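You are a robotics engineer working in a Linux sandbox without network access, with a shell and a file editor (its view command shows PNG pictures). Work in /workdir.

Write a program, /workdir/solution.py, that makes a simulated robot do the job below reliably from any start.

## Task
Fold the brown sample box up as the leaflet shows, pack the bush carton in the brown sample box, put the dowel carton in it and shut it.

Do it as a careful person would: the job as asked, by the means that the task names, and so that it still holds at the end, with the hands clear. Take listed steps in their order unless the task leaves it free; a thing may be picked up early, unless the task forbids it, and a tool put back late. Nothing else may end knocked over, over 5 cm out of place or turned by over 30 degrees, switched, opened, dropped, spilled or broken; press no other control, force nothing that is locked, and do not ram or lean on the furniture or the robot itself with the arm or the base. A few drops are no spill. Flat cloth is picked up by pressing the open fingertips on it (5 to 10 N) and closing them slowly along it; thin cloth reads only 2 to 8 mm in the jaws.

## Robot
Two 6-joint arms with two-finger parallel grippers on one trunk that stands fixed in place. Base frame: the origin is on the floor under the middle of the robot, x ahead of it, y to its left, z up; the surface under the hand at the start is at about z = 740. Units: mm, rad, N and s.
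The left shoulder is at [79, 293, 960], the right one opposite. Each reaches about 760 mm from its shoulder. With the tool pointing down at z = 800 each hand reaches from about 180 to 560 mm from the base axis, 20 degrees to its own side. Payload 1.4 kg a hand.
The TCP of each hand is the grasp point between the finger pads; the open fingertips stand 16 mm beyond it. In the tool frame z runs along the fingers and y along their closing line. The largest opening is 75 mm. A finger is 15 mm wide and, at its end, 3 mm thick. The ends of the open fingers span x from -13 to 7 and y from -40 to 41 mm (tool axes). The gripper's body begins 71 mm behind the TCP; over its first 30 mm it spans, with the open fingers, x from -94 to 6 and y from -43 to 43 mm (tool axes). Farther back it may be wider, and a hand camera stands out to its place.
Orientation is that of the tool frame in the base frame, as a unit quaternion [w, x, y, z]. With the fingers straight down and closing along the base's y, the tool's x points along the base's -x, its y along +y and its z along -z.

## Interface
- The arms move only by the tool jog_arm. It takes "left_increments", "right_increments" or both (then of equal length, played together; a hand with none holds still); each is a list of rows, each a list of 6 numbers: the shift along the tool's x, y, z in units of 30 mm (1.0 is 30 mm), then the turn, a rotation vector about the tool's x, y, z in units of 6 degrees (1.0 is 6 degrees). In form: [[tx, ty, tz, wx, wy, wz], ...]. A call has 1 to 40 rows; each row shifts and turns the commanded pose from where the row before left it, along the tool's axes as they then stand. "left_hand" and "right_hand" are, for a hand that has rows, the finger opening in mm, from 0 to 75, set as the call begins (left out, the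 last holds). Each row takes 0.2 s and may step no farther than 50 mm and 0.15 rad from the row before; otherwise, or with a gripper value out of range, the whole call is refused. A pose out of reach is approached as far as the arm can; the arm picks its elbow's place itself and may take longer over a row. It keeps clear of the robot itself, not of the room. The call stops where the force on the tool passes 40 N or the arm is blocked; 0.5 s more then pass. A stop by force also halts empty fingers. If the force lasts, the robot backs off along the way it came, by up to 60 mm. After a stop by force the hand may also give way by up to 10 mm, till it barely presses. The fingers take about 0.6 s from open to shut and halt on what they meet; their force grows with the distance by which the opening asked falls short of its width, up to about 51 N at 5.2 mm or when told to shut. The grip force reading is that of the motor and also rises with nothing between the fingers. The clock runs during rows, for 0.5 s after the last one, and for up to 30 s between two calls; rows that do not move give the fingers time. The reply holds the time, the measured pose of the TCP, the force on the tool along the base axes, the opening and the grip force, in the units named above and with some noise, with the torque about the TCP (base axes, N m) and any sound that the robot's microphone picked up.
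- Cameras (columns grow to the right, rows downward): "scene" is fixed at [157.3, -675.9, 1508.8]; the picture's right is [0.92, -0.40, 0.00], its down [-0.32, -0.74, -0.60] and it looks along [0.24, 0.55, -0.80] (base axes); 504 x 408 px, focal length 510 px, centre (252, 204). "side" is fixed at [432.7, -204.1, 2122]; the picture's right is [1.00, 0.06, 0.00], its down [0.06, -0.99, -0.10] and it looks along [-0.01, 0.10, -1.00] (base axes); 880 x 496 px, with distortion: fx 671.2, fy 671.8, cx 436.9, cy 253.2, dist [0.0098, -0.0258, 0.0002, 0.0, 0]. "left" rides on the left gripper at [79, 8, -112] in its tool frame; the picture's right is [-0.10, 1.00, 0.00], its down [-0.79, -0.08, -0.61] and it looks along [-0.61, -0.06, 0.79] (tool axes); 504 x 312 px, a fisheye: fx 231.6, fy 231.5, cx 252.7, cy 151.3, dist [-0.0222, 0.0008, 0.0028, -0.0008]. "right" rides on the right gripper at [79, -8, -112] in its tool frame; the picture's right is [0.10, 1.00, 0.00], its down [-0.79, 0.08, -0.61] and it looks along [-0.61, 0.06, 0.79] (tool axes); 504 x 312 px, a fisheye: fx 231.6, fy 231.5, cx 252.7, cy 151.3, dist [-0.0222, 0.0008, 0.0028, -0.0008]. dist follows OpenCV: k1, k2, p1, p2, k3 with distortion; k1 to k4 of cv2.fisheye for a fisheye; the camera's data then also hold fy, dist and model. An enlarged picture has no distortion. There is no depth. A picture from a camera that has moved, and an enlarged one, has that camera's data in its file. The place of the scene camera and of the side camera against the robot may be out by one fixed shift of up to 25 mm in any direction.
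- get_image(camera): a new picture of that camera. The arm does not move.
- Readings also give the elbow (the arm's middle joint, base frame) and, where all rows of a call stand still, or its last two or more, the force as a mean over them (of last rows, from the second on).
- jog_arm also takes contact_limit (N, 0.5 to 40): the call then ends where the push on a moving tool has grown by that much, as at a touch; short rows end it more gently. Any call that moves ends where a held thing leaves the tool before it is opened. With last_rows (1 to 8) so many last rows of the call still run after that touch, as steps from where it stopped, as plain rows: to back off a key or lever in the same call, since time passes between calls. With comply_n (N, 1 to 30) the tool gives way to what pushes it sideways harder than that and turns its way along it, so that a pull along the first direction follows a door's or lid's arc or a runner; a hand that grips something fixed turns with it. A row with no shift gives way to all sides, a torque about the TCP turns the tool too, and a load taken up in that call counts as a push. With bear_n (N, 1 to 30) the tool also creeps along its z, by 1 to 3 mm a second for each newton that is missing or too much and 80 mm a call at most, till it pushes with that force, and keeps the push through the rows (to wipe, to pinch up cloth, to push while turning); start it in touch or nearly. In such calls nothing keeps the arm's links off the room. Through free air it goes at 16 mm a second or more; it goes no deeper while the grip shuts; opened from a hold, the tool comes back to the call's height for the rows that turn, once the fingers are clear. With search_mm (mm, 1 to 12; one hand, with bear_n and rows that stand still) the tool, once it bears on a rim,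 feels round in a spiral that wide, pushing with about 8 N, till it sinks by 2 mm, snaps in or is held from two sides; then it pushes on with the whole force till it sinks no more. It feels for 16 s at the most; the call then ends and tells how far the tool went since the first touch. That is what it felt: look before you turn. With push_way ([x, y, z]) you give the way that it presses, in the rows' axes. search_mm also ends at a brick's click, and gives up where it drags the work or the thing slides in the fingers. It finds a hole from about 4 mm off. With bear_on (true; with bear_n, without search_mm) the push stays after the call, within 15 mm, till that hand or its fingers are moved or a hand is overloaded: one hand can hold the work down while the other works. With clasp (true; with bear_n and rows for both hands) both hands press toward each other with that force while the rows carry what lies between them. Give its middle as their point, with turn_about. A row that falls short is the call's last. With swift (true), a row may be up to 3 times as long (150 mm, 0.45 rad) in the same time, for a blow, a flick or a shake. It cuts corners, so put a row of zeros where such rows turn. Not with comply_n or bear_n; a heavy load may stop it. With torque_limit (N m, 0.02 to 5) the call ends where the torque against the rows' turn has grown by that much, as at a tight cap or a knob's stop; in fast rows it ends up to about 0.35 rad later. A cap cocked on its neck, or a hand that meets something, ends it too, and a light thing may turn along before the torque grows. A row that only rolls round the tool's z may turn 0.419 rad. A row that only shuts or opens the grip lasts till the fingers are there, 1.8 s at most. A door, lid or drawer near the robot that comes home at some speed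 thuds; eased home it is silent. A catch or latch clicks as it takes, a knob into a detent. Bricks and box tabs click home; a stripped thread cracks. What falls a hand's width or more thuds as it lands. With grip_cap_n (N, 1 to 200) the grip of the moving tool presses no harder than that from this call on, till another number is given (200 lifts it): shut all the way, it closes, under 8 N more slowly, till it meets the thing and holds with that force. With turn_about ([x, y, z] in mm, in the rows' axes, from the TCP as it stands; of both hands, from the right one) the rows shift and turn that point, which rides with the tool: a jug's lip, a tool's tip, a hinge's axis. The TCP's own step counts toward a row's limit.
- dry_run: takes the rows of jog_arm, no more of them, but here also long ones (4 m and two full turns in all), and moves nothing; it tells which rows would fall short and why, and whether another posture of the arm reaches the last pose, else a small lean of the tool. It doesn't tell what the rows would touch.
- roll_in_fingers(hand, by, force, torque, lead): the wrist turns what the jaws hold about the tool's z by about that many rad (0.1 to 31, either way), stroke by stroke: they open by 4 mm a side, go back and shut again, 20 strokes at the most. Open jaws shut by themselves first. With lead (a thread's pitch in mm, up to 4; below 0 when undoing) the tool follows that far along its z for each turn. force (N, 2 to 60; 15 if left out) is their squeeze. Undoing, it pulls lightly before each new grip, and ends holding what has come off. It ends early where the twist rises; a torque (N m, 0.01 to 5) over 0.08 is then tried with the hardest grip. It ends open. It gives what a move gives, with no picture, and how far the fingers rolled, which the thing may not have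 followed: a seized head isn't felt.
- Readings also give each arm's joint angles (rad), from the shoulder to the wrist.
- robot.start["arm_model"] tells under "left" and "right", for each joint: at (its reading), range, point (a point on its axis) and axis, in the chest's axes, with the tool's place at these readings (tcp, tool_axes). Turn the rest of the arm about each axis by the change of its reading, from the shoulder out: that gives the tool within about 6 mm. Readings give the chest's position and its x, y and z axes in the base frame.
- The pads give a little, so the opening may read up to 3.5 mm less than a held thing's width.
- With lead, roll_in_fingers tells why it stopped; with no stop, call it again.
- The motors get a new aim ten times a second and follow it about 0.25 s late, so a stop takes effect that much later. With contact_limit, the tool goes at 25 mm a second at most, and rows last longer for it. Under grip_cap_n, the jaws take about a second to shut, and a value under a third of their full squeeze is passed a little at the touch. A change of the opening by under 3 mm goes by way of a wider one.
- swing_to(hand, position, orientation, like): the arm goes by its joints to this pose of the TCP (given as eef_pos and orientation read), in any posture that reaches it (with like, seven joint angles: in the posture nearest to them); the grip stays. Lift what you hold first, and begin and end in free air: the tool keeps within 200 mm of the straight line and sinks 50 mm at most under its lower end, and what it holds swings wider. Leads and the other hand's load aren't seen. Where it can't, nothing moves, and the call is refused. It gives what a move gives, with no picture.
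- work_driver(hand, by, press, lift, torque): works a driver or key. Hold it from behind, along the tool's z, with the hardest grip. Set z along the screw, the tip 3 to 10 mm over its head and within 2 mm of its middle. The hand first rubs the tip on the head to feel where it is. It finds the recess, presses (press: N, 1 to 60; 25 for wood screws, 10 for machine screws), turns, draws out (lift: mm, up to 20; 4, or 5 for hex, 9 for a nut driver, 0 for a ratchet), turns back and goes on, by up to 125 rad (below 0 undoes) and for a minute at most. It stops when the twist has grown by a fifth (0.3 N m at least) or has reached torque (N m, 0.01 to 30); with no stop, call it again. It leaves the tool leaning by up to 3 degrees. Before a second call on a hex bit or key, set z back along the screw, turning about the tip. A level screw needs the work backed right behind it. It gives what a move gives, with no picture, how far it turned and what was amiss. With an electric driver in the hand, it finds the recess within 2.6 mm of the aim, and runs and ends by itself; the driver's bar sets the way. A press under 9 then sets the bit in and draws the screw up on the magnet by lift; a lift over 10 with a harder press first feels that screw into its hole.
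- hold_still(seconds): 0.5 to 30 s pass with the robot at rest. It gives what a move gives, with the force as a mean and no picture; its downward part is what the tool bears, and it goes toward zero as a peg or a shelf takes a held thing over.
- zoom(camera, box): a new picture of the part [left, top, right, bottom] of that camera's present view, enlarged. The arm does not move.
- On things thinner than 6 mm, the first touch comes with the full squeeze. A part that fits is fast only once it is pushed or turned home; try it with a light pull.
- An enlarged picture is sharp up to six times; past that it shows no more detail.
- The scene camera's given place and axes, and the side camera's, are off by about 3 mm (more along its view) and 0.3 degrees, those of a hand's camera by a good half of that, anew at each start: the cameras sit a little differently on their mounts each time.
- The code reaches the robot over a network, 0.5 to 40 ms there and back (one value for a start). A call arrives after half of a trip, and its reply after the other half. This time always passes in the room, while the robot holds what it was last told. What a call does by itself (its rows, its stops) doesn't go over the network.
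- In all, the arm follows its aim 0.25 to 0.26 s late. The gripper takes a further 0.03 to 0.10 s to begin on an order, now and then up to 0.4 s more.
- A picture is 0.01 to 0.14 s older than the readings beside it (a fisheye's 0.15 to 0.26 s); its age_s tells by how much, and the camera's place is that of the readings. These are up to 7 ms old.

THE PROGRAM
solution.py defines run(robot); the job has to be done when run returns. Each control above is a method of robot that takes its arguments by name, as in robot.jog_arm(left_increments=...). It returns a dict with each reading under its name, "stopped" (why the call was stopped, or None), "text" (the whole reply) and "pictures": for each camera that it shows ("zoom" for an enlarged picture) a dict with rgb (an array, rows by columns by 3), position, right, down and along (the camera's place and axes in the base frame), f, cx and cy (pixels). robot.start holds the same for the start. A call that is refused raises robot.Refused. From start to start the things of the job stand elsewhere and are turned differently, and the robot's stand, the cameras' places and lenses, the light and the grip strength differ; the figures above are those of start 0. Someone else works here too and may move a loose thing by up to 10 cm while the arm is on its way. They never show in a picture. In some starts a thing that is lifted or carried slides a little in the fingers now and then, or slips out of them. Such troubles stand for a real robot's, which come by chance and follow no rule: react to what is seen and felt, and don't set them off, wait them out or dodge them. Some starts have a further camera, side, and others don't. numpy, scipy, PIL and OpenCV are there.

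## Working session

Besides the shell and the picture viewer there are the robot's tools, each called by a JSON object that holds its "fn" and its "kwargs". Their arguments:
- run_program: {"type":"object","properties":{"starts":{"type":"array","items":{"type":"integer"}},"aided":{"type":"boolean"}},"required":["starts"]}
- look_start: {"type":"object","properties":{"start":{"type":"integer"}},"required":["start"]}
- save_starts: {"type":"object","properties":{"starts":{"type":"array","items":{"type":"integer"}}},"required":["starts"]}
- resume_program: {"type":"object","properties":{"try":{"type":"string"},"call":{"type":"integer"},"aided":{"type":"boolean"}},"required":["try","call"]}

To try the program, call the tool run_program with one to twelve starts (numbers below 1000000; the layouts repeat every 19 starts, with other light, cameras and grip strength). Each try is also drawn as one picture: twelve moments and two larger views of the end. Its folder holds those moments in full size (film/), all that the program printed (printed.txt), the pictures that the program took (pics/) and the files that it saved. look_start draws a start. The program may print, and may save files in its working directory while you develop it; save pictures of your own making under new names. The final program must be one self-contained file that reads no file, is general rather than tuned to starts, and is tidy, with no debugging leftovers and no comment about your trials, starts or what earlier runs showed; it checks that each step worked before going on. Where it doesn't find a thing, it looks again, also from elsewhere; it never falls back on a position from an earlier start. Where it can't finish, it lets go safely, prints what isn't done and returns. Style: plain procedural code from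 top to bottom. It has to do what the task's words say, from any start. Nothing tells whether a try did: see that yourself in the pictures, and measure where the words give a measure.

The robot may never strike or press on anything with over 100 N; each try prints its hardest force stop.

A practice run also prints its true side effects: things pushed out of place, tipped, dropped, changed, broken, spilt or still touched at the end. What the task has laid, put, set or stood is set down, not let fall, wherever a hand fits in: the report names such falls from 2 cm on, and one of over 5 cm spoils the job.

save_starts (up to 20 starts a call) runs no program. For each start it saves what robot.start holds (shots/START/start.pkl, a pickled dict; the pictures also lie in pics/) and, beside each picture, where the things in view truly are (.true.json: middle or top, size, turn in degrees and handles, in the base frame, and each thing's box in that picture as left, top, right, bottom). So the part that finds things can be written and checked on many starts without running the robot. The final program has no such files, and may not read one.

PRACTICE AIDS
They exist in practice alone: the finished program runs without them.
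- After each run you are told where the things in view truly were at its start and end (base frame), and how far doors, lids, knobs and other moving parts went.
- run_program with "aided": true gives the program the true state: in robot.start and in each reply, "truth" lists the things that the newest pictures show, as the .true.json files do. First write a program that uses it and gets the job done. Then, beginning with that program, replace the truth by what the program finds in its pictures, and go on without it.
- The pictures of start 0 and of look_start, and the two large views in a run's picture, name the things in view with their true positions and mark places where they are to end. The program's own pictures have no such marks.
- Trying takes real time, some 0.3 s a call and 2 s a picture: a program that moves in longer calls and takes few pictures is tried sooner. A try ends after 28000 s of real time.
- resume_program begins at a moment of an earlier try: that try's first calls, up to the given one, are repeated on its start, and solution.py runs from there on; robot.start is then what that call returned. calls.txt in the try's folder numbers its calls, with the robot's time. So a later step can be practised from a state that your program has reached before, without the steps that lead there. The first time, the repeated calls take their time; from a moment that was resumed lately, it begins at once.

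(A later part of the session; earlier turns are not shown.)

{"fn": "run_program", "kwargs": {"starts": [131,150,119,120,121,122,123,124,125,126,127,129]}}

```text
start 131: the program ran to its end; ended at 1094 s after 584 calls; force stops 6, the hardest at 48 N; side effects: none; picture: runs/096_start131/film.png
truly, at the start (base frame, mm): brown sample box middle [346.0, -152.0, 741.0], turned -156.0 degrees; bush carton middle [570.0, 213.0, 748.0], turned -19.0 degrees; brown sample box inside top [346.0, -153.0, 743.0], turned -156.0 degrees; dowel carton middle [610.0, 92.0, 748.0], turned -178.0 degrees; brown sample box back wall middle [388.0, -247.0, 741.0], turned to -0.0 degrees (shut 90.0, open 0.0); brown sample box right back ear middle [279.0, -294.0, 741.0], turned to 0.0 degrees (shut 90.0, open 0.0); brown sample box right side middle [237.0, -200.0, 741.0], turned to -0.0 degrees (shut 90.0, open 0.0); brown sample box lid middle [428.0, -337.0, 741.0], turned to 0.0 degrees (shut 90.0, open 0.0); brown sample box left back ear middle [496.0, -197.0, 741.0], turned to 0.0 degrees (shut 90.0, open 0.0); brown sample box right lid wing middle [331.0, -384.0, 741.0], turned to 0.0 degrees (shut 90.0, open 0.0); brown sample box front wall middle [303.0, -56.0, 741.0], turned to -0.0 degrees (shut 90.0, open 0.0); brown sample box left side middle [455.0, -103.0, 741.0], turned to -0.0 degrees (shut 90.0, open 0.0); brown sample box right front ear middle [195.0, -106.0, 741.0], turned to -0.0 degrees (shut 90.0, open 0.0); brown sample box wall top middle [291.0, -28.0, 741.0], turned to -0.0 degrees (shut 90.0, open 0.0); brown sample box left lid wing middle [528.0, -297.0, 741.0], turned to 0.0 degrees (shut 90.0, open 0.0); brown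 sample box left front ear middle [413.0, -9.0, 741.0], turned to -0.0 degrees (shut 90.0, open 0.0)
truly, at the end (base frame, mm): brown sample box middle [356.0, -28.0, 741.0], turned 178.0 degrees; bush carton middle [321.0, 243.0, 748.0], turned -1.0 degrees; brown sample box inside top [356.0, -30.0, 743.0], turned 178.0 degrees; dowel carton middle [435.0, 244.0, 748.0], turned 180.0 degrees; brown sample box lid flap middle [346.0, -325.0, 742.0], turned to 0.2 degrees (shut 90.0, open 0.0); brown sample box inner wall middle [360.0, 82.0, 820.0], turned to 34.0 degrees (shut 90.0, open 0.0); brown sample box wall top middle [360.0, 81.0, 790.0], turned to 1.5 degrees (shut 90.0, open 0.0); brown sample box right lid wing middle [242.0, -231.0, 742.0], turned to 0.2 degrees (shut 90.0, open 0.0); brown sample box lid middle [350.0, -231.0, 742.0], turned to -0.1 degrees (shut 90.0, open 0.0); brown sample box right front ear middle [287.0, 52.0, 776.0], turned to 80.7 degrees (shut 90.0, open 0.0); brown sample box front wall middle [359.0, 64.0, 765.0], turned to 56.2 degrees (shut 90.0, open 0.0); brown sample box left lid wing middle [457.0, -238.0, 742.0], turned to 0.5 degrees (shut 90.0, open 0.0); brown sample box left front ear middle [435.0, 47.0, 778.0], turned to 81.0 degrees (shut 90.0, open 0.0); brown sample box right back ear middle [282.0, -100.0, 776.0], turned to 87.0 degrees (shut 90.0, open 0.0); brown sample box back wall middle [353.0, -132.0, 742.0], turned to 0.1 degrees (shut 90.0, open 0.0); brown sample box left back ear middle [429.0, -104.0, 779.0], turned to 89.1 degrees (shut 90.0, open 0.0)
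truly, parts that move: brown sample box back wall turns from 90 (shut) to 0 (open) degrees: -0 at the start, -0.4 to 0.5 on the way, 0.1 at the end; brown sample box right back ear turns from 90 (shut) to 0 (open) degrees: 0 at the start, -4 to 148.6 on the way, 87 at the end; brown sample box right side turns from 90 (shut) to 0 (open) degrees: -0 at the start, -0 to 137.4 on the way, 72.7 at the end; brown sample box lid turns from 90 (shut) to 0 (open) degrees: 0 at the start, -0.3 to 0.1 on the way, -0.1 at the end; brown sample box left back ear turns from 90 (shut) to 0 (open) degrees: 0 at the start, -5.4 to 152 on the way, 89.1 at the end; brown sample box right lid wing turns from 90 (shut) to 0 (open) degrees: 0 at the start, 0 to 0.3 on the way, 0.2 at the end; brown sample box front wall turns from 90 (shut) to 0 (open) degrees: -0 at the start, -0.7 to 98.5 on the way, 56.2 at the end; brown sample box left side turns from 90 (shut) to 0 (open) degrees: -0 at the start, -0 to 138.3 on the way, 66.3 at the end
move_carton: stopped in row 5 (left hand): the force on the tool passed its limit at 40 N (the readings are from after the stop); the commanded pose is now the measured one
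lift: stopped in row 2 (right hand): the force on the tool passed its limit at 48 N (the readings are from after the stop); the commanded pose is now the measured one
overlook: stopped in row 1 (right hand): the force on the tool passed its limit at 40 N (the readings are from after the stop); the commanded pose is now the measured one
could not draw back: stopped in row 2 (right hand): the force on the tool passed its limit at 40 N (the readings are from after the stop); the commanded pose is now the measured one
could not draw back: stopped in row 6 (right hand): the force on the tool passed its limit at 40 N (the readings are from after the stop); the commanded pose is now the measured one
could not draw back: stopped in row 4 (right hand): the force on the tool passed its limit at 40 N (the readings are from after the stop); the commanded pose is now the measured one
Not done: roll the front wall over and lock it; raise the back wall; fold the wings and the flap; stand the box on its floor; pack the bush carton; pack the dowel carton; shut the lid

start 150: the program ran to its end; ended at 1387 s after 785 calls; force stops 0; side effects: none; picture: runs/096_start150/film.png
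truly, at the start (base frame, mm): brown sample box middle [346.0, -152.0, 741.0], turned -156.0 degrees; bush carton middle [570.0, 213.0, 748.0], turned -19.0 degrees; brown sample box inside top [346.0, -153.0, 743.0], turned -156.0 degrees; dowel carton middle [610.0, 92.0, 748.0], turned -178.0 degrees; brown sample box right side middle [237.0, -200.0, 741.0], turned to -0.0 degrees (shut 90.0, open 0.0); brown sample box front wall middle [303.0, -56.0, 741.0], turned to -0.0 degrees (shut 90.0, open 0.0); brown sample box back wall middle [388.0, -247.0, 741.0], turned to -0.0 degrees (shut 90.0, open 0.0); brown sample box right front ear middle [195.0, -106.0, 741.0], turned to -0.0 degrees (shut 90.0, open 0.0); brown sample box right back ear middle [279.0, -294.0, 741.0], turned to 0.0 degrees (shut 90.0, open 0.0); brown sample box wall top middle [291.0, -28.0, 741.0], turned to -0.0 degrees (shut 90.0, open 0.0); brown sample box left side middle [455.0, -103.0, 741.0], turned to -0.0 degrees (shut 90.0, open 0.0); brown sample box inner wall middle [279.0, 0.0, 741.0], turned to -0.0 degrees (shut 90.0, open 0.0); brown sample box left front ear middle [413.0, -9.0, 741.0], turned to -0.0 degrees (shut 90.0, open 0.0); brown sample box left back ear middle [496.0, -197.0, 741.0], turned to 0.0 degrees (shut 90.0, open 0.0); brown sample box lid middle [428.0, -337.0, 741.0], turned to 0.0 degrees (shut 90.0, open 0.0); brown sample box right lid wing middle [331.0, -384.0, 741.0], turned to 0.0 degrees (shut 90.0, open 0.0)
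truly, at the end (base frame, mm): brown sample box middle [380.0, -22.0, 741.0], turned 177.0 degrees; bush carton middle [413.0, -20.0, 751.0], turned -94.0 degrees; brown sample box inside top [379.0, -23.0, 743.0], turned 177.0 degrees; dowel carton middle [344.0, -18.0, 751.0], turned 87.0 degrees; brown sample box right front ear middle [321.0, 55.0, 769.0], turned to 89.6 degrees (shut 90.0, open 0.0); brown sample box wall top middle [383.0, 52.0, 797.0], turned to 77.0 degrees (shut 90.0, open 0.0); brown sample box front wall middle [384.0, 55.0, 769.0], turned to 89.6 degrees (shut 90.0, open 0.0); brown sample box inner wall middle [383.0, 48.0, 771.0], turned to 102.1 degrees (shut 90.0, open 0.0); brown sample box lid flap middle [383.0, 44.0, 767.0], turned to 87.0 degrees (shut 90.0, open 0.0); brown sample box left front ear middle [446.0, 48.0, 769.0], turned to 89.6 degrees (shut 90.0, open 0.0); brown sample box right back ear middle [313.0, -92.0, 769.0], turned to 89.6 degrees (shut 90.0, open 0.0); brown sample box back wall middle [375.0, -99.0, 769.0], turned to 89.4 degrees (shut 90.0, open 0.0); brown sample box right side middle [288.0, -17.0, 769.0], turned to 89.6 degrees (shut 90.0, open 0.0); brown sample box right lid wing middle [293.0, -20.0, 772.0], turned to 90.3 degrees (shut 90.0, open 0.0); brown sample box lid middle [379.0, -27.0, 793.0], turned to 93.1 degrees (shut 90.0, open 0.0); brown sample box left back ear middle [438.0, -98.0, 769.0], turned to 90.3 degrees (shut 90.0, open 0.0)
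truly, parts that move: brown sample box right side turns from 90 (shut) to 0 (open) degrees: -0 at the start, -0 to 139.3 on the way, 89.6 at the end; brown sample box front wall turns from 90 (shut) to 0 (open) degrees: -0 at the start, -1.1 to 90.7 on the way, 89.6 at the end; brown sample box back wall turns from 90 (shut) to 0 (open) degrees: -0 at the start, -1.3 to 90.5 on the way, 89.4 at the end; brown sample box right front ear turns from 90 (shut) to 0 (open) degrees: -0 at the start, -6.7 to 137.4 on the way, 89.6 at the end; brown sample box right back ear turns from 90 (shut) to 0 (open) degrees: 0 at the start, -6.7 to 152.2 on the way, 89.6 at the end; brown sample box wall top turns from 90 (shut) to 0 (open) degrees: -0 at the start, -0.3 to 79.6 on the way, 77 at the end; brown sample box left side turns from 90 (shut) to 0 (open) degrees: -0 at the start, -0 to 140.7 on the way, 89.6 at the end; brown sample box inner wall turns from 90 (shut) to 0 (open) degrees: -0 at the start, -0 to 124.7 on the way, 102.1 at the end
The box is folded, packed and shut.

start 119: the program ran to its end; ended at 1317 s after 735 calls; force stops 0; side effects: none; picture: runs/096_start119/film.png
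truly, at the start (base frame, mm): brown sample box middle [363.0, -188.0, 741.0], turned 159.0 degrees; bush carton middle [588.0, 42.0, 748.0], turned -2.0 degrees; brown sample box inside top [362.0, -189.0, 743.0], turned 159.0 degrees; dowel carton middle [428.0, -23.0, 751.0], turned -98.0 degrees; brown sample box back wall middle [326.0, -285.0, 741.0], turned to -0.0 degrees (shut 90.0, open 0.0); brown sample box right side middle [251.0, -146.0, 741.0], turned to -0.0 degrees (shut 90.0, open 0.0); brown sample box right back ear middle [215.0, -242.0, 741.0], turned to 0.0 degrees (shut 90.0, open 0.0); brown sample box front wall middle [399.0, -90.0, 741.0], turned to -0.0 degrees (shut 90.0, open 0.0); brown sample box left side middle [474.0, -230.0, 741.0], turned to 0.0 degrees (shut 90.0, open 0.0); brown sample box left back ear middle [438.0, -326.0, 741.0], turned to 0.0 degrees (shut 90.0, open 0.0); brown sample box lid middle [291.0, -378.0, 741.0], turned to 0.0 degrees (shut 90.0, open 0.0); brown sample box wall top middle [410.0, -61.0, 741.0], turned to -0.0 degrees (shut 90.0, open 0.0); brown sample box right front ear middle [287.0, -50.0, 741.0], turned to -0.0 degrees (shut 90.0, open 0.0); brown sample box left front ear middle [510.0, -134.0, 741.0], turned to -0.0 degrees (shut 90.0, open 0.0); brown sample box right lid wing middle [189.0, -343.0, 741.0], turned to 0.0 degrees (shut 90.0, open 0.0); brown sample box inner wall middle [421.0, -33.0, 741.0], turned to -0.0 degrees (shut 90.0, open 0.0)
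truly, at the end (base frame, mm): brown sample box middle [377.0, -13.0, 741.0], turned 177.0 degrees; bush carton middle [409.0, -14.0, 751.0], turned -93.0 degrees; brown sample box inside top [377.0, -14.0, 743.0], turned 177.0 degrees; dowel carton middle [342.0, -7.0, 751.0], turned -93.0 degrees; brown sample box right front ear middle [318.0, 64.0, 769.0], turned to 89.6 degrees (shut 90.0, open 0.0); brown sample box wall top middle [381.0, 61.0, 797.0], turned to 80.0 degrees (shut 90.0, open 0.0); brown sample box front wall middle [381.0, 64.0, 769.0], turned to 89.6 degrees (shut 90.0, open 0.0); brown sample box inner wall middle [380.0, 57.0, 771.0], turned to 99.2 degrees (shut 90.0, open 0.0); brown sample box lid flap middle [380.0, 53.0, 767.0], turned to 87.0 degrees (shut 90.0, open 0.0); brown sample box left front ear middle [443.0, 58.0, 769.0], turned to 89.6 degrees (shut 90.0, open 0.0); brown sample box right back ear middle [311.0, -83.0, 769.0], turned to 89.6 degrees (shut 90.0, open 0.0); brown sample box right side middle [285.0, -8.0, 769.0], turned to 89.6 degrees (shut 90.0, open 0.0); brown sample box right lid wing middle [290.0, -11.0, 772.0], turned to 90.3 degrees (shut 90.0, open 0.0); brown sample box back wall middle [373.0, -89.0, 769.0], turned to 89.6 degrees (shut 90.0, open 0.0); brown sample box lid middle [377.0, -18.0, 793.0], turned to 93.1 degrees (shut 90.0, open 0.0); brown sample box left back ear middle [435.0, -89.0, 769.0], turned to 89.6 degrees (shut 90.0, open 0.0)
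truly, parts that move: brown sample box back wall turns from 90 (shut) to 0 (open) degrees: -0 at the start, -1.4 to 90.5 on the way, 89.6 at the end; brown sample box right side turns from 90 (shut) to 0 (open) degrees: -0 at the start, -0 to 139 on the way, 89.6 at the end; brown sample box right back ear turns from 90 (shut) to 0 (open) degrees: 0 at the start, -6.6 to 150.3 on the way, 89.6 at the end; brown sample box front wall turns from 90 (shut) to 0 (open) degrees: -0 at the start, -0.3 to 91.9 on the way, 89.6 at the end; brown sample box left side turns from 90 (shut) to 0 (open) degrees: 0 at the start, 0 to 141.4 on the way, 89.6 at the end; brown sample box left back ear turns from 90 (shut) to 0 (open) degrees: 0 at the start, -11 to 152.6 on the way, 89.6 at the end; brown sample box lid turns from 90 (shut) to 0 (open) degrees: 0 at the start, -3.1 to 93.1 on the way, 93.1 at the end; brown sample box wall top turns from 90 (shut) to 0 (open) degrees: -0 at the start, -0.8 to 82.5 on the way, 80 at the end
lift: stopped in row 3 (right hand): the arm was blocked (hand on something outside); the commanded pose is now the measured one
The box is folded, packed and shut.

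start 120: the program ran to its end; ended at 1311 s after 720 calls; force stops 0; side effects: none; picture: runs/096_start120/film.png
truly, at the start (base frame, mm): brown sample box middle [452.0, -60.0, 741.0], turned 153.0 degrees; bush carton middle [542.0, 210.0, 748.0], turned 35.0 degrees; brown sample box inside top [452.0, -61.0, 743.0], turned 153.0 degrees; dowel carton middle [517.0, 302.0, 748.0], turned -172.0 degrees; brown sample box lid flap middle [315.0, -324.0, 741.0], turned to 0.0 degrees (shut 90.0, open 0.0); brown sample box left lid wing middle [453.0, -293.0, 741.0], turned to 0.0 degrees (shut 90.0, open 0.0); brown sample box lid middle [359.0, -240.0, 741.0], turned to 0.0 degrees (shut 90.0, open 0.0); brown sample box right lid wing middle [261.0, -193.0, 741.0], turned to 0.0 degrees (shut 90.0, open 0.0); brown sample box left back ear middle [511.0, -205.0, 741.0], turned to 0.0 degrees (shut 90.0, open 0.0); brown sample box back wall middle [404.0, -152.0, 741.0], turned to -0.0 degrees (shut 90.0, open 0.0); brown sample box right back ear middle [299.0, -96.0, 741.0], turned to 0.0 degrees (shut 90.0, open 0.0)
truly, at the end (base frame, mm): brown sample box middle [378.0, -17.0, 741.0], turned 177.0 degrees; bush carton middle [412.0, -15.0, 751.0], turned -92.0 degrees; brown sample box inside top [378.0, -19.0, 743.0], turned 177.0 degrees; dowel carton middle [341.0, -14.0, 751.0], turned 87.0 degrees; brown sample box right front ear middle [319.0, 59.0, 769.0], turned to 89.6 degrees (shut 90.0, open 0.0); brown sample box wall top middle [381.0, 57.0, 797.0], turned to 77.0 degrees (shut 90.0, open 0.0); brown sample box front wall middle [381.0, 60.0, 769.0], turned to 89.6 degrees (shut 90.0, open 0.0);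 brown sample box inner wall middle [381.0, 53.0, 771.0], turned to 102.1 degrees (shut 90.0, open 0.0); brown sample box lid flap middle [381.0, 49.0, 767.0], turned to 85.9 degrees (shut 90.0, open 0.0); brown sample box left front ear middle [444.0, 54.0, 769.0], turned to 89.6 degrees (shut 90.0, open 0.0); brown sample box right back ear middle [313.0, -87.0, 769.0], turned to 89.5 degrees (shut 90.0, open 0.0); brown sample box back wall middle [375.0, -94.0, 769.0], turned to 88.5 degrees (shut 90.0, open 0.0); brown sample box right side middle [286.0, -13.0, 769.0], turned to 89.6 degrees (shut 90.0, open 0.0); brown sample box right lid wing middle [291.0, -17.0, 772.0], turned to 90.6 degrees (shut 90.0, open 0.0); brown sample box lid middle [378.0, -23.0, 793.0], turned to 94.1 degrees (shut 90.0, open 0.0); brown sample box left back ear middle [437.0, -93.0, 769.0], turned to 89.6 degrees (shut 90.0, open 0.0)
truly, parts that move: brown sample box lid flap turns from 90 (shut) to 0 (open) degrees: 0 at the start, 0 to 111.4 on the way, 85.9 at the end; brown sample box left lid wing turns from 90 (shut) to 0 (open) degrees: 0 at the start, 0 to 149.8 on the way, 88.1 at the end; brown sample box lid turns from 90 (shut) to 0 (open) degrees: 0 at the start, -3.3 to 94.1 on the way, 94.1 at the end; brown sample box right lid wing turns from 90 (shut) to 0 (open) degrees: 0 at the start, 0 to 153.2 on the way, 90.6 at the end; brown sample box left back ear turns from 90 (shut) to 0 (open) degrees: 0 at the start, -12.3 to 153.3 on the way, 89.6 at the end; brown sample box back wall turns from 90 (shut) to 0 (open) degrees: -0 at the start, -1.5 to 90.5 on the way, 88.5 at the end; brown sample box right back ear turns from 90 (shut) to 0 (open) degrees: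 0 at the start, -7.8 to 150.5 on the way, 89.5 at the end; brown sample box right front ear turns from 90 (shut) to 0 (open) degrees: -0 at the start, -7.6 to 138.1 on the way, 89.6 at the end
The box is folded, packed and shut.

start 121: the program ran to its end; ended at 1386 s after 786 calls; force stops 2, the hardest at 40 N; side effects: none; picture: runs/096_start121/film.png
truly, at the start (base frame, mm): brown sample box middle [374.0, -312.0, 741.0], turned -167.0 degrees; bush carton middle [687.0, 46.0, 748.0], turned 159.0 degrees; brown sample box inside top [375.0, -314.0, 743.0], turned -167.0 degrees; dowel carton middle [431.0, 225.0, 748.0], turned 137.0 degrees; brown sample box right front ear middle [235.0, -239.0, 741.0], turned to -0.0 degrees (shut 90.0, open 0.0); brown sample box right side middle [258.0, -339.0, 741.0], turned to -0.0 degrees (shut 90.0, open 0.0); brown sample box front wall middle [351.0, -211.0, 741.0], turned to -0.0 degrees (shut 90.0, open 0.0); brown sample box wall top middle [344.0, -181.0, 741.0], turned to -0.0 degrees (shut 90.0, open 0.0); brown sample box inner wall middle [337.0, -151.0, 741.0], turned to -0.0 degrees (shut 90.0, open 0.0); brown sample box right back ear middle [282.0, -439.0, 741.0], turned to 0.0 degrees (shut 90.0, open 0.0); brown sample box back wall middle [398.0, -414.0, 741.0], turned to -0.0 degrees (shut 90.0, open 0.0); brown sample box left front ear middle [467.0, -186.0, 741.0], turned to -0.0 degrees (shut 90.0, open 0.0); brown sample box left side middle [490.0, -286.0, 741.0], turned to -0.0 degrees (shut 90.0, open 0.0); brown sample box left back ear middle [513.0, -385.0, 741.0], turned to 0.0 degrees (shut 90.0, open 0.0); brown sample box right lid wing middle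 [316.0, -538.0, 741.0], turned to 0.0 degrees (shut 90.0, open 0.0); brown sample box lid middle [420.0, -510.0, 741.0], turned to 0.0 degrees (shut 90.0, open 0.0)
truly, at the end (base frame, mm): brown sample box middle [373.0, -10.0, 741.0], turned 176.0 degrees; bush carton middle [404.0, -9.0, 751.0], turned 86.0 degrees; brown sample box inside top [373.0, -11.0, 743.0], turned 176.0 degrees; dowel carton middle [343.0, -3.0, 751.0], turned 86.0 degrees; brown sample box right front ear middle [317.0, 68.0, 769.0], turned to 89.6 degrees (shut 90.0, open 0.0); brown sample box wall top middle [379.0, 64.0, 797.0], turned to 78.5 degrees (shut 90.0, open 0.0); brown sample box front wall middle [379.0, 67.0, 769.0], turned to 89.6 degrees (shut 90.0, open 0.0); brown sample box inner wall middle [378.0, 60.0, 771.0], turned to 100.6 degrees (shut 90.0, open 0.0); brown sample box lid flap middle [378.0, 56.0, 767.0], turned to 86.7 degrees (shut 90.0, open 0.0); brown sample box left front ear middle [441.0, 59.0, 769.0], turned to 89.6 degrees (shut 90.0, open 0.0); brown sample box right side middle [282.0, -3.0, 769.0], turned to 89.8 degrees (shut 90.0, open 0.0); brown sample box right back ear middle [306.0, -78.0, 769.0], turned to 89.8 degrees (shut 90.0, open 0.0); brown sample box right lid wing middle [286.0, -6.0, 772.0], turned to 90.1 degrees (shut 90.0, open 0.0); brown sample box back wall middle [367.0, -86.0, 769.0], turned to 89.2 degrees (shut 90.0, open 0.0); brown sample box lid middle [373.0, -15.0, 793.0], turned to 93.4 degrees (shut 90.0, open 0.0); brown sample box left back ear middle [430.0, -88.0, 769.0], turned to 89.6 degrees (shut 90.0, open 0.0)
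truly, parts that move: brown sample box right front ear turns from 90 (shut) to 0 (open) degrees: -0 at the start, -8.9 to 137.7 on the way, 89.6 at the end; brown sample box right side turns from 90 (shut) to 0 (open) degrees: -0 at the start, -0 to 140.5 on the way, 89.8 at the end; brown sample box front wall turns from 90 (shut) to 0 (open) degrees: -0 at the start, -0.3 to 90.8 on the way, 89.6 at the end; brown sample box wall top turns from 90 (shut) to 0 (open) degrees: -0 at the start, -1.2 to 79.4 on the way, 78.5 at the end; brown sample box inner wall turns from 90 (shut) to 0 (open) degrees: -0 at the start, -0 to 124.7 on the way, 100.6 at the end; brown sample box right back ear turns from 90 (shut) to 0 (open) degrees: 0 at the start, -9.1 to 152.1 on the way, 89.8 at the end; brown sample box back wall turns from 90 (shut) to 0 (open) degrees: -0 at the start, -1.4 to 90.5 on the way, 89.2 at the end; brown sample box left front ear turns from 90 (shut) to 0 (open) degrees: -0 at the start, -4 to 136.4 on the way, 89.6 at the end
lift: stopped in row 2 (right hand): the force on the tool passed its limit at 40 N (the readings are from after the stop); the commanded pose is now the measured one
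The box is folded, packed and shut.

start 122: the program ran to its end; ended at 1370 s after 753 calls; force stops 2, the hardest at 40 N; side effects: none; picture: runs/096_start122/film.png
truly, at the start (base frame, mm): brown sample box middle [356.0, -63.0, 741.0], turned -163.0 degrees; bush carton middle [461.0, 337.0, 748.0], turned 80.0 degrees; brown sample box inside top [356.0, -65.0, 743.0], turned -163.0 degrees; dowel carton middle [468.0, 195.0, 748.0], turned -1.0 degrees; brown sample box right side middle [242.0, -98.0, 741.0], turned to -0.0 degrees (shut 90.0, open 0.0); brown sample box back wall middle [386.0, -163.0, 741.0], turned to -0.0 degrees (shut 90.0, open 0.0); brown sample box right back ear middle [271.0, -196.0, 741.0], turned to 0.0 degrees (shut 90.0, open 0.0); brown sample box front wall middle [326.0, 36.0, 741.0], turned to -0.0 degrees (shut 90.0, open 0.0); brown sample box right front ear middle [212.0, 1.0, 741.0], turned to -0.0 degrees (shut 90.0, open 0.0); brown sample box wall top middle [317.0, 66.0, 741.0], turned to -0.0 degrees (shut 90.0, open 0.0); brown sample box left side middle [470.0, -29.0, 741.0], turned to -0.0 degrees (shut 90.0, open 0.0); brown sample box lid middle [414.0, -258.0, 741.0], turned to 0.0 degrees (shut 90.0, open 0.0); brown sample box left back ear middle [499.0, -128.0, 741.0], turned to 0.0 degrees (shut 90.0, open 0.0); brown sample box right lid wing middle [311.0, -292.0, 741.0], turned to 0.0 degrees (shut 90.0, open 0.0); brown sample box inner wall middle [308.0, 95.0, 741.0], turned to -0.0 degrees (shut 90.0, open 0.0); brown sample box left front ear middle [440.0, 69.0, 741.0], turned to -0.0 degrees (shut 90.0, open 0.0)
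truly, at the end (base frame, mm): brown sample box middle [377.0, -9.0, 741.0], turned 177.0 degrees; bush carton middle [410.0, -8.0, 751.0], turned -93.0 degrees; brown sample box inside top [377.0, -11.0, 743.0], turned 177.0 degrees; dowel carton middle [341.0, -1.0, 751.0], turned -93.0 degrees; brown sample box right front ear middle [318.0, 68.0, 769.0], turned to 89.6 degrees (shut 90.0, open 0.0); brown sample box wall top middle [381.0, 64.0, 797.0], turned to 77.7 degrees (shut 90.0, open 0.0); brown sample box front wall middle [381.0, 68.0, 769.0], turned to 89.6 degrees (shut 90.0, open 0.0); brown sample box inner wall middle [380.0, 61.0, 771.0], turned to 101.4 degrees (shut 90.0, open 0.0); brown sample box lid flap middle [380.0, 57.0, 767.0], turned to 87.2 degrees (shut 90.0, open 0.0); brown sample box left front ear middle [443.0, 61.0, 769.0], turned to 89.6 degrees (shut 90.0, open 0.0); brown sample box right side middle [285.0, -4.0, 769.0], turned to 89.5 degrees (shut 90.0, open 0.0); brown sample box right back ear middle [310.0, -79.0, 769.0], turned to 89.6 degrees (shut 90.0, open 0.0); brown sample box right lid wing middle [290.0, -7.0, 772.0], turned to 91.9 degrees (shut 90.0, open 0.0); brown sample box back wall middle [372.0, -86.0, 769.0], turned to 89.4 degrees (shut 90.0, open 0.0); brown sample box lid middle [376.0, -14.0, 794.0], turned to 92.9 degrees (shut 90.0, open 0.0); brown sample box left back ear middle [435.0, -86.0, 769.0], turned to 89.8 degrees (shut 90.0, open 0.0)
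truly, parts that move: brown sample box right side turns from 90 (shut) to 0 (open) degrees: -0 at the start, -0 to 140.1 on the way, 89.5 at the end; brown sample box back wall turns from 90 (shut) to 0 (open) degrees: -0 at the start, -1.4 to 90.5 on the way, 89.4 at the end; brown sample box right back ear turns from 90 (shut) to 0 (open) degrees: 0 at the start, -8.3 to 151.3 on the way, 89.6 at the end; brown sample box front wall turns from 90 (shut) to 0 (open) degrees: -0 at the start, -0.8 to 90.7 on the way, 89.6 at the end; brown sample box right front ear turns from 90 (shut) to 0 (open) degrees: -0 at the start, -8.1 to 136.6 on the way, 89.6 at the end; brown sample box wall top turns from 90 (shut) to 0 (open) degrees: -0 at the start, -1.1 to 79.4 on the way, 77.7 at the end; brown sample box left side turns from 90 (shut) to 0 (open) degrees: -0 at the start, -0 to 140.6 on the way, 89.6 at the end; brown sample box lid turns from 90 (shut) to 0 (open) degrees: 0 at the start, -3 to 92.9 on the way, 92.9 at the end
lift: stopped in row 2 (right hand): the force on the tool passed its limit at 40 N (the readings are from after the stop); the commanded pose is now the measured one
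The box is folded, packed and shut.

start 123: the program ran to its end; ended at 131 s after 84 calls; force stops 0; side effects: none; picture: runs/096_start123/film.png
truly, at the start (base frame, mm): brown sample box middle [319.0, -74.0, 741.0], turned 158.0 degrees; bush carton middle [435.0, 225.0, 748.0], turned -29.0 degrees; brown sample box inside top [318.0, -76.0, 743.0], turned 158.0 degrees; dowel carton middle [587.0, 306.0, 748.0], turned -99.0 degrees; brown sample box right side middle [209.0, -30.0, 741.0], turned to -0.0 degrees (shut 90.0, open 0.0); brown sample box back wall middle [280.0, -171.0, 741.0], turned to -0.0 degrees (shut 90.0, open 0.0); brown sample box right back ear middle [170.0, -125.0, 741.0], turned to 0.0 degrees (shut 90.0, open 0.0); brown sample box front wall middle [358.0, 22.0, 741.0], turned to -0.0 degrees (shut 90.0, open 0.0); brown sample box right front ear middle [247.0, 65.0, 741.0], turned to -0.0 degrees (shut 90.0, open 0.0); brown sample box left side middle [429.0, -119.0, 741.0], turned to -0.0 degrees (shut 90.0, open 0.0); brown sample box lid middle [242.0, -263.0, 741.0], turned to -0.0 degrees (shut 90.0, open 0.0); brown sample box wall top middle [370.0, 51.0, 741.0], turned to -0.0 degrees (shut 90.0, open 0.0); brown sample box left back ear middle [391.0, -214.0, 741.0], turned to 0.0 degrees (shut 90.0, open 0.0); brown sample box right lid wing middle [141.0, -225.0, 741.0], turned to 0.0 degrees (shut 90.0, open 0.0); brown sample box inner wall middle [381.0, 79.0, 741.0], turned to -0.0 degrees (shut 90.0, open 0.0); brown sample box left front ear middle [468.0, -24.0, 741.0], turned to -0.0 degrees (shut 90.0, open 0.0)
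truly, at the end (base frame, mm): brown sample box middle [340.0, -44.0, 742.0], turned 174.0 degrees; bush carton middle [325.0, 248.0, 748.0], turned 0.0 degrees; brown sample box inside top [339.0, -46.0, 743.0], turned 174.0 degrees; dowel carton middle [491.0, 300.0, 748.0], turned -99.0 degrees; brown sample box lid flap middle [309.0, -340.0, 742.0], turned to 0.4 degrees (shut 90.0, open 0.0); brown sample box lid middle [319.0, -246.0, 741.0], turned to -0.0 degrees (shut 90.0, open 0.0); brown sample box inner wall middle [356.0, 121.0, 742.0], turned to -0.0 degrees (shut 90.0, open 0.0); brown sample box right lid wing middle [211.0, -239.0, 742.0], turned to 0.3 degrees (shut 90.0, open 0.0); brown sample box wall top middle [353.0, 90.0, 742.0], turned to 0.7 degrees (shut 90.0, open 0.0); brown sample box left lid wing middle [426.0, -261.0, 742.0], turned to 0.2 degrees (shut 90.0, open 0.0); brown sample box right front ear middle [232.0, 70.0, 742.0], turned to 0.0 degrees (shut 90.0, open 0.0); brown sample box front wall middle [350.0, 60.0, 742.0], turned to -0.0 degrees (shut 90.0, open 0.0); brown sample box back wall middle [329.0, -148.0, 741.0], turned to 0.0 degrees (shut 90.0, open 0.0); brown sample box right back ear middle [211.0, -134.0, 742.0], turned to 0.0 degrees (shut 90.0, open 0.0); brown sample box left back ear middle [448.0, -158.0, 742.0], turned to 0.1 degrees (shut 90.0, open 0.0); brown sample box left front ear middle [468.0, 46.0, 742.0], turned to 0.0 degrees (shut 90.0, open 0.0)
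truly, parts that move: brown sample box right side turns from 90 (shut) to 0 (open) degrees: -0 at the start, -0 to -0 on the way, 0 at the end; brown sample box back wall turns from 90 (shut) to 0 (open) degrees: -0 at the start, -0 to -0 on the way, 0 at the end; brown sample box right back ear turns from 90 (shut) to 0 (open) degrees: 0 at the start, 0 to 0 on the way, 0 at the end; brown sample box front wall turns from 90 (shut) to 0 (open) degrees: -0 at the start, -0.1 to -0 on the way, -0 at the end; brown sample box right front ear turns from 90 (shut) to 0 (open) degrees: -0 at the start, -0 to -0 on the way, 0 at the end; brown sample box left side turns from 90 (shut) to 0 (open) degrees: -0 at the start, -0 to 0.1 on the way, 0.1 at the end; brown sample box lid turns from 90 (shut) to 0 (open) degrees: -0 at the start, -0 to -0 on the way, -0 at the end; brown sample box wall top turns from 90 (shut) to 0 (open) degrees: -0 at the start, -0 to 0.7 on the way, 0.7 at the end
Not done: lay the flat box out; raise the sides; fold the ears in; roll the front wall over and lock it; raise the back wall; fold the wings and the flap; stand the box on its floor; pack the bush carton; pack the dowel carton; shut the lid

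start 124: the program ran to its end; ended at 1315 s after 737 calls; force stops 0; side effects: none; picture: runs/096_start124/film.png
truly, at the start (base frame, mm): brown sample box middle [472.0, -40.0, 741.0], turned -177.0 degrees; bush carton middle [472.0, 281.0, 748.0], turned -159.0 degrees; brown sample box inside top [472.0, -42.0, 743.0], turned -177.0 degrees; dowel carton middle [574.0, 402.0, 748.0], turned -167.0 degrees; brown sample box lid flap middle [487.0, -338.0, 741.0], turned to 0.0 degrees (shut 90.0, open 0.0); brown sample box right lid wing middle [374.0, -252.0, 741.0], turned to 0.0 degrees (shut 90.0, open 0.0); brown sample box lid middle [482.0, -244.0, 741.0], turned to 0.0 degrees (shut 90.0, open 0.0); brown sample box right back ear middle [358.0, -149.0, 741.0], turned to 0.0 degrees (shut 90.0, open 0.0); brown sample box left lid wing middle [590.0, -241.0, 741.0], turned to 0.0 degrees (shut 90.0, open 0.0); brown sample box back wall middle [477.0, -145.0, 741.0], turned to -0.0 degrees (shut 90.0, open 0.0); brown sample box left back ear middle [596.0, -137.0, 741.0], turned to 0.0 degrees (shut 90.0, open 0.0)
truly, at the end (base frame, mm): brown sample box middle [379.0, -18.0, 741.0], turned 177.0 degrees; bush carton middle [412.0, -18.0, 751.0], turned 87.0 degrees; brown sample box inside top [379.0, -19.0, 743.0], turned 177.0 degrees; dowel carton middle [343.0, -14.0, 751.0], turned 87.0 degrees; brown sample box right front ear middle [321.0, 59.0, 769.0], turned to 89.6 degrees (shut 90.0, open 0.0); brown sample box wall top middle [383.0, 56.0, 797.0], turned to 77.4 degrees (shut 90.0, open 0.0); brown sample box front wall middle [383.0, 59.0, 769.0], turned to 89.6 degrees (shut 90.0, open 0.0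); brown sample box inner wall middle [383.0, 52.0, 771.0], turned to 101.7 degrees (shut 90.0, open 0.0); brown sample box lid flap middle [382.0, 48.0, 767.0], turned to 86.6 degrees (shut 90.0, open 0.0); brown sample box left front ear middle [445.0, 53.0, 769.0], turned to 89.6 degrees (shut 90.0, open 0.0); brown sample box right back ear middle [313.0, -88.0, 769.0], turned to 89.6 degrees (shut 90.0, open 0.0); brown sample box back wall middle [376.0, -95.0, 769.0], turned to 89.1 degrees (shut 90.0, open 0.0); brown sample box right side middle [288.0, -13.0, 769.0], turned to 89.6 degrees (shut 90.0, open 0.0); brown sample box right lid wing middle [293.0, -17.0, 772.0], turned to 91.5 degrees (shut 90.0, open 0.0); brown sample box lid middle [379.0, -24.0, 793.0], turned to 93.4 degrees (shut 90.0, open 0.0); brown sample box left back ear middle [438.0, -94.0, 769.0], turned to 90.0 degrees (shut 90.0, open 0.0)
truly, parts that move: brown sample box lid flap turns from 90 (shut) to 0 (open) degrees: 0 at the start, 0 to 112 on the way, 86.6 at the end; brown sample box right lid wing turns from 90 (shut) to 0 (open) degrees: 0 at the start, 0 to 155.2 on the way, 91.5 at the end; brown sample box lid turns from 90 (shut) to 0 (open) degrees: 0 at the start, -2.3 to 93.4 on the way, 93.4 at the end; brown sample box right back ear turns from 90 (shut) to 0 (open) degrees: 0 at the start, -7.7 to 150.2 on the way, 89.6 at the end; brown sample box left lid wing turns from 90 (shut) to 0 (open) degrees: 0 at the start, 0 to 144.5 on the way, 88.1 at the end; brown sample box back wall turns from 90 (shut) to 0 (open) degrees: -0 at the start, -2 to 90.5 on the way, 89.1 at the end; brown sample box left back ear turns from 90 (shut) to 0 (open) degrees: 0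 at the start, -13.6 to 152.6 on the way, 90 at the end; brown sample box right front ear turns from 90 (shut) to 0 (open) degrees: -0 at the start, -7.5 to 137.9 on the way, 89.6 at the end
lift: stopped in row 4 (right hand): the arm was blocked (hand on something outside); the commanded pose is now the measured one
The box is folded, packed and shut.

start 125: the program ran to its end; ended at 1306 s after 720 calls; force stops 0; side effects: none; picture: runs/096_start125/film.png
truly, at the start (base frame, mm): brown sample box middle [403.0, -283.0, 741.0], turned -168.0 degrees; bush carton middle [516.0, 273.0, 748.0], turned 172.0 degrees; brown sample box inside top [403.0, -284.0, 743.0], turned -168.0 degrees; dowel carton middle [452.0, 110.0, 748.0], turned 70.0 degrees; brown sample box right lid wing middle [340.0, -507.0, 741.0], turned to 0.0 degrees (shut 90.0, open 0.0); brown sample box right back ear middle [308.0, -408.0, 741.0], turned to 0.0 degrees (shut 90.0, open 0.0); brown sample box lid flap middle [464.0, -574.0, 741.0], turned to 0.0 degrees (shut 90.0, open 0.0); brown sample box lid middle [445.0, -482.0, 741.0], turned to 0.0 degrees (shut 90.0, open 0.0); brown sample box back wall middle [424.0, -385.0, 741.0], turned to -0.0 degrees (shut 90.0, open 0.0); brown sample box right side middle [286.0, -307.0, 741.0], turned to -0.0 degrees (shut 90.0, open 0.0); brown sample box left lid wing middle [551.0, -463.0, 741.0], turned to 0.0 degrees (shut 90.0, open 0.0); brown sample box left back ear middle [541.0, -359.0, 741.0], turned to 0.0 degrees (shut 90.0, open 0.0); brown sample box right front ear middle [266.0, -207.0, 741.0], turned to -0.0 degrees (shut 90.0, open 0.0)
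truly, at the end (base frame, mm): brown sample box middle [380.0, -9.0, 741.0], turned 177.0 degrees; bush carton middle [413.0, -11.0, 751.0], turned 86.0 degrees; brown sample box inside top [380.0, -11.0, 743.0], turned 177.0 degrees; dowel carton middle [344.0, -5.0, 751.0], turned -94.0 degrees; brown sample box right front ear middle [321.0, 68.0, 769.0], turned to 89.6 degrees (shut 90.0, open 0.0); brown sample box wall top middle [384.0, 64.0, 797.0], turned to 78.4 degrees (shut 90.0, open 0.0); brown sample box front wall middle [384.0, 68.0, 769.0], turned to 89.6 degrees (shut 90.0, open 0.0); brown sample box inner wall middle [383.0, 61.0, 771.0], turned to 100.7 degrees (shut 90.0, open 0.0); brown sample box lid flap middle [383.0, 57.0, 767.0], turned to 86.6 degrees (shut 90.0, open 0.0); brown sample box left front ear middle [446.0, 61.0, 769.0], turned to 89.6 degrees (shut 90.0, open 0.0); brown sample box right side middle [288.0, -4.0, 769.0], turned to 89.6 degrees (shut 90.0, open 0.0); brown sample box right lid wing middle [292.0, -8.0, 772.0], turned to 89.0 degrees (shut 90.0, open 0.0); brown sample box right back ear middle [313.0, -79.0, 769.0], turned to 89.6 degrees (shut 90.0, open 0.0); brown sample box back wall middle [376.0, -86.0, 769.0], turned to 89.1 degrees (shut 90.0, open 0.0); brown sample box lid middle [379.0, -15.0, 793.0], turned to 93.4 degrees (shut 90.0, open 0.0); brown sample box left back ear middle [438.0, -85.0, 769.0], turned to 89.9 degrees (shut 90.0, open 0.0)
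truly, parts that move: brown sample box right lid wing turns from 90 (shut) to 0 (open) degrees: 0 at the start, 0 to 149.9 on the way, 89 at the end; brown sample box right back ear turns from 90 (shut) to 0 (open) degrees: 0 at the start, -7.4 to 150.7 on the way, 89.6 at the end; brown sample box lid flap turns from 90 (shut) to 0 (open) degrees: 0 at the start, 0 to 111.9 on the way, 86.6 at the end; brown sample box lid turns from 90 (shut) to 0 (open) degrees: 0 at the start, -2.8 to 93.4 on the way, 93.4 at the end; brown sample box back wall turns from 90 (shut) to 0 (open) degrees: -0 at the start, -1.9 to 90.5 on the way, 89.1 at the end; brown sample box right side turns from 90 (shut) to 0 (open) degrees: -0 at the start, -0 to 139.7 on the way, 89.6 at the end; brown sample box left lid wing turns from 90 (shut) to 0 (open) degrees: 0 at the start, 0 to 149 on the way, 88.1 at the end; brown sample box left back ear turns from 90 (shut) to 0 (open) degrees: 0 at the start, -11.8 to 152.5 on the way, 89.9 at the end
lift: stopped in row 3 (right hand): the arm was blocked (hand on something outside); the commanded pose is now the measured one
The box is folded, packed and shut.

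start 126: the program ran to its end; ended at 1337 s after 763 calls; force stops 0; side effects: none; picture: runs/096_start126/film.png
truly, at the start (base frame, mm): brown sample box middle [443.0, -142.0, 741.0], turned -163.0 degrees; bush carton middle [572.0, 167.0, 748.0], turned 171.0 degrees; brown sample box inside top [444.0, -144.0, 743.0], turned -163.0 degrees; dowel carton middle [322.0, 197.0, 748.0], turned -34.0 degrees; brown sample box right side middle [329.0, -177.0, 741.0], turned to -0.0 degrees (shut 90.0, open 0.0); brown sample box right back ear middle [359.0, -275.0, 741.0], turned to 0.0 degrees (shut 90.0, open 0.0); brown sample box right front ear middle [300.0, -79.0, 741.0], turned to -0.0 degrees (shut 90.0, open 0.0); brown sample box back wall middle [474.0, -242.0, 741.0], turned to -0.0 degrees (shut 90.0, open 0.0); brown sample box front wall middle [413.0, -42.0, 741.0], turned to -0.0 degrees (shut 90.0, open 0.0); brown sample box wall top middle [404.0, -13.0, 741.0], turned to -0.0 degrees (shut 90.0, open 0.0); brown sample box right lid wing middle [400.0, -371.0, 741.0], turned to 0.0 degrees (shut 90.0, open 0.0); brown sample box inner wall middle [395.0, 16.0, 741.0], turned to -0.0 degrees (shut 90.0, open 0.0); brown sample box left side middle [557.0, -107.0, 741.0], turned to -0.0 degrees (shut 90.0, open 0.0); brown sample box lid middle [503.0, -336.0, 741.0], turned to 0.0 degrees (shut 90.0, open 0.0); brown sample box left back ear middle [587.0, -205.0, 741.0], turned to 0.0 degrees (shut 90.0, open 0.0); brown sample box left front ear middle [527.0, -9.0, 741.0], turned to -0.0 degrees (shut 90.0, open 0.0)
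truly, at the end (base frame, mm): brown sample box middle [374.0, -16.0, 741.0], turned 176.0 degrees; bush carton middle [408.0, -15.0, 751.0], turned 86.0 degrees; brown sample box inside top [374.0, -18.0, 743.0], turned 176.0 degrees; dowel carton middle [342.0, -8.0, 751.0], turned -94.0 degrees; brown sample box right front ear middle [317.0, 61.0, 769.0], turned to 89.6 degrees (shut 90.0, open 0.0); brown sample box wall top middle [379.0, 57.0, 797.0], turned to 78.7 degrees (shut 90.0, open 0.0); brown sample box front wall middle [379.0, 61.0, 769.0], turned to 89.6 degrees (shut 90.0, open 0.0); brown sample box inner wall middle [379.0, 54.0, 771.0], turned to 100.4 degrees (shut 90.0, open 0.0); brown sample box lid flap middle [378.0, 50.0, 767.0], turned to 87.5 degrees (shut 90.0, open 0.0); brown sample box left front ear middle [441.0, 53.0, 769.0], turned to 89.6 degrees (shut 90.0, open 0.0); brown sample box right side middle [283.0, -10.0, 769.0], turned to 89.5 degrees (shut 90.0, open 0.0); brown sample box right back ear middle [308.0, -85.0, 769.0], turned to 89.6 degrees (shut 90.0, open 0.0); brown sample box right lid wing middle [288.0, -13.0, 772.0], turned to 91.6 degrees (shut 90.0, open 0.0); brown sample box back wall middle [370.0, -92.0, 769.0], turned to 89.9 degrees (shut 90.0, open 0.0); brown sample box lid middle [374.0, -21.0, 793.0], turned to 92.7 degrees (shut 90.0, open 0.0); brown sample box left back ear middle [432.0, -93.0, 769.0], turned to 90.0 degrees (shut 90.0, open 0.0)
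truly, parts that move: brown sample box right side turns from 90 (shut) to 0 (open) degrees: -0 at the start, -0 to 139.6 on the way, 89.5 at the end; brown sample box right back ear turns from 90 (shut) to 0 (open) degrees: 0 at the start, -7.2 to 152.8 on the way, 89.6 at the end; brown sample box right front ear turns from 90 (shut) to 0 (open) degrees: -0 at the start, -7 to 137.3 on the way, 89.6 at the end; brown sample box back wall turns from 90 (shut) to 0 (open) degrees: -0 at the start, -1.4 to 90.5 on the way, 89.9 at the end; brown sample box front wall turns from 90 (shut) to 0 (open) degrees: -0 at the start, -0.9 to 91.8 on the way, 89.6 at the end; brown sample box wall top turns from 90 (shut) to 0 (open) degrees: -0 at the start, -0.9 to 80.2 on the way, 78.7 at the end; brown sample box right lid wing turns from 90 (shut) to 0 (open) degrees: 0 at the start, 0 to 155.1 on the way, 91.6 at the end; brown sample box inner wall turns from 90 (shut) to 0 (open) degrees: -0 at the start, -0 to 123.1 on the way, 100.4 at the end
The box is folded, packed and shut.

start 127: the program ran to its end; ended at 1412 s after 798 calls; force stops 0; side effects: none; picture: runs/096_start127/film.png
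truly, at the start (base frame, mm): brown sample box middle [360.0, -174.0, 741.0], turned 163.0 degrees; bush carton middle [451.0, 91.0, 748.0], turned 111.0 degrees; brown sample box inside top [360.0, -176.0, 743.0], turned 163.0 degrees; dowel carton middle [587.0, 146.0, 748.0], turned -130.0 degrees; brown sample box right side middle [247.0, -139.0, 741.0], turned to -0.0 degrees (shut 90.0, open 0.0); brown sample box right front ear middle [277.0, -41.0, 741.0], turned to -0.0 degrees (shut 90.0, open 0.0); brown sample box front wall middle [391.0, -75.0, 741.0], turned to -0.0 degrees (shut 90.0, open 0.0); brown sample box right back ear middle [216.0, -237.0, 741.0], turned to 0.0 degrees (shut 90.0, open 0.0); brown sample box back wall middle [330.0, -274.0, 741.0], turned to -0.0 degrees (shut 90.0, open 0.0); brown sample box wall top middle [400.0, -45.0, 741.0], turned to -0.0 degrees (shut 90.0, open 0.0); brown sample box inner wall middle [409.0, -16.0, 741.0], turned to -0.0 degrees (shut 90.0, open 0.0); brown sample box left side middle [474.0, -209.0, 741.0], turned to -0.0 degrees (shut 90.0, open 0.0); brown sample box left front ear middle [504.0, -111.0, 741.0], turned to -0.0 degrees (shut 90.0, open 0.0); brown sample box right lid wing middle [196.0, -340.0, 741.0], turned to 0.0 degrees (shut 90.0, open 0.0); brown sample box left back ear middle [444.0, -307.0, 741.0], turned to 0.0 degrees (shut 90.0, open 0.0); brown sample box lid middle [300.0, -368.0, 741.0], turned to -0.0 degrees (shut 90.0, open 0.0)
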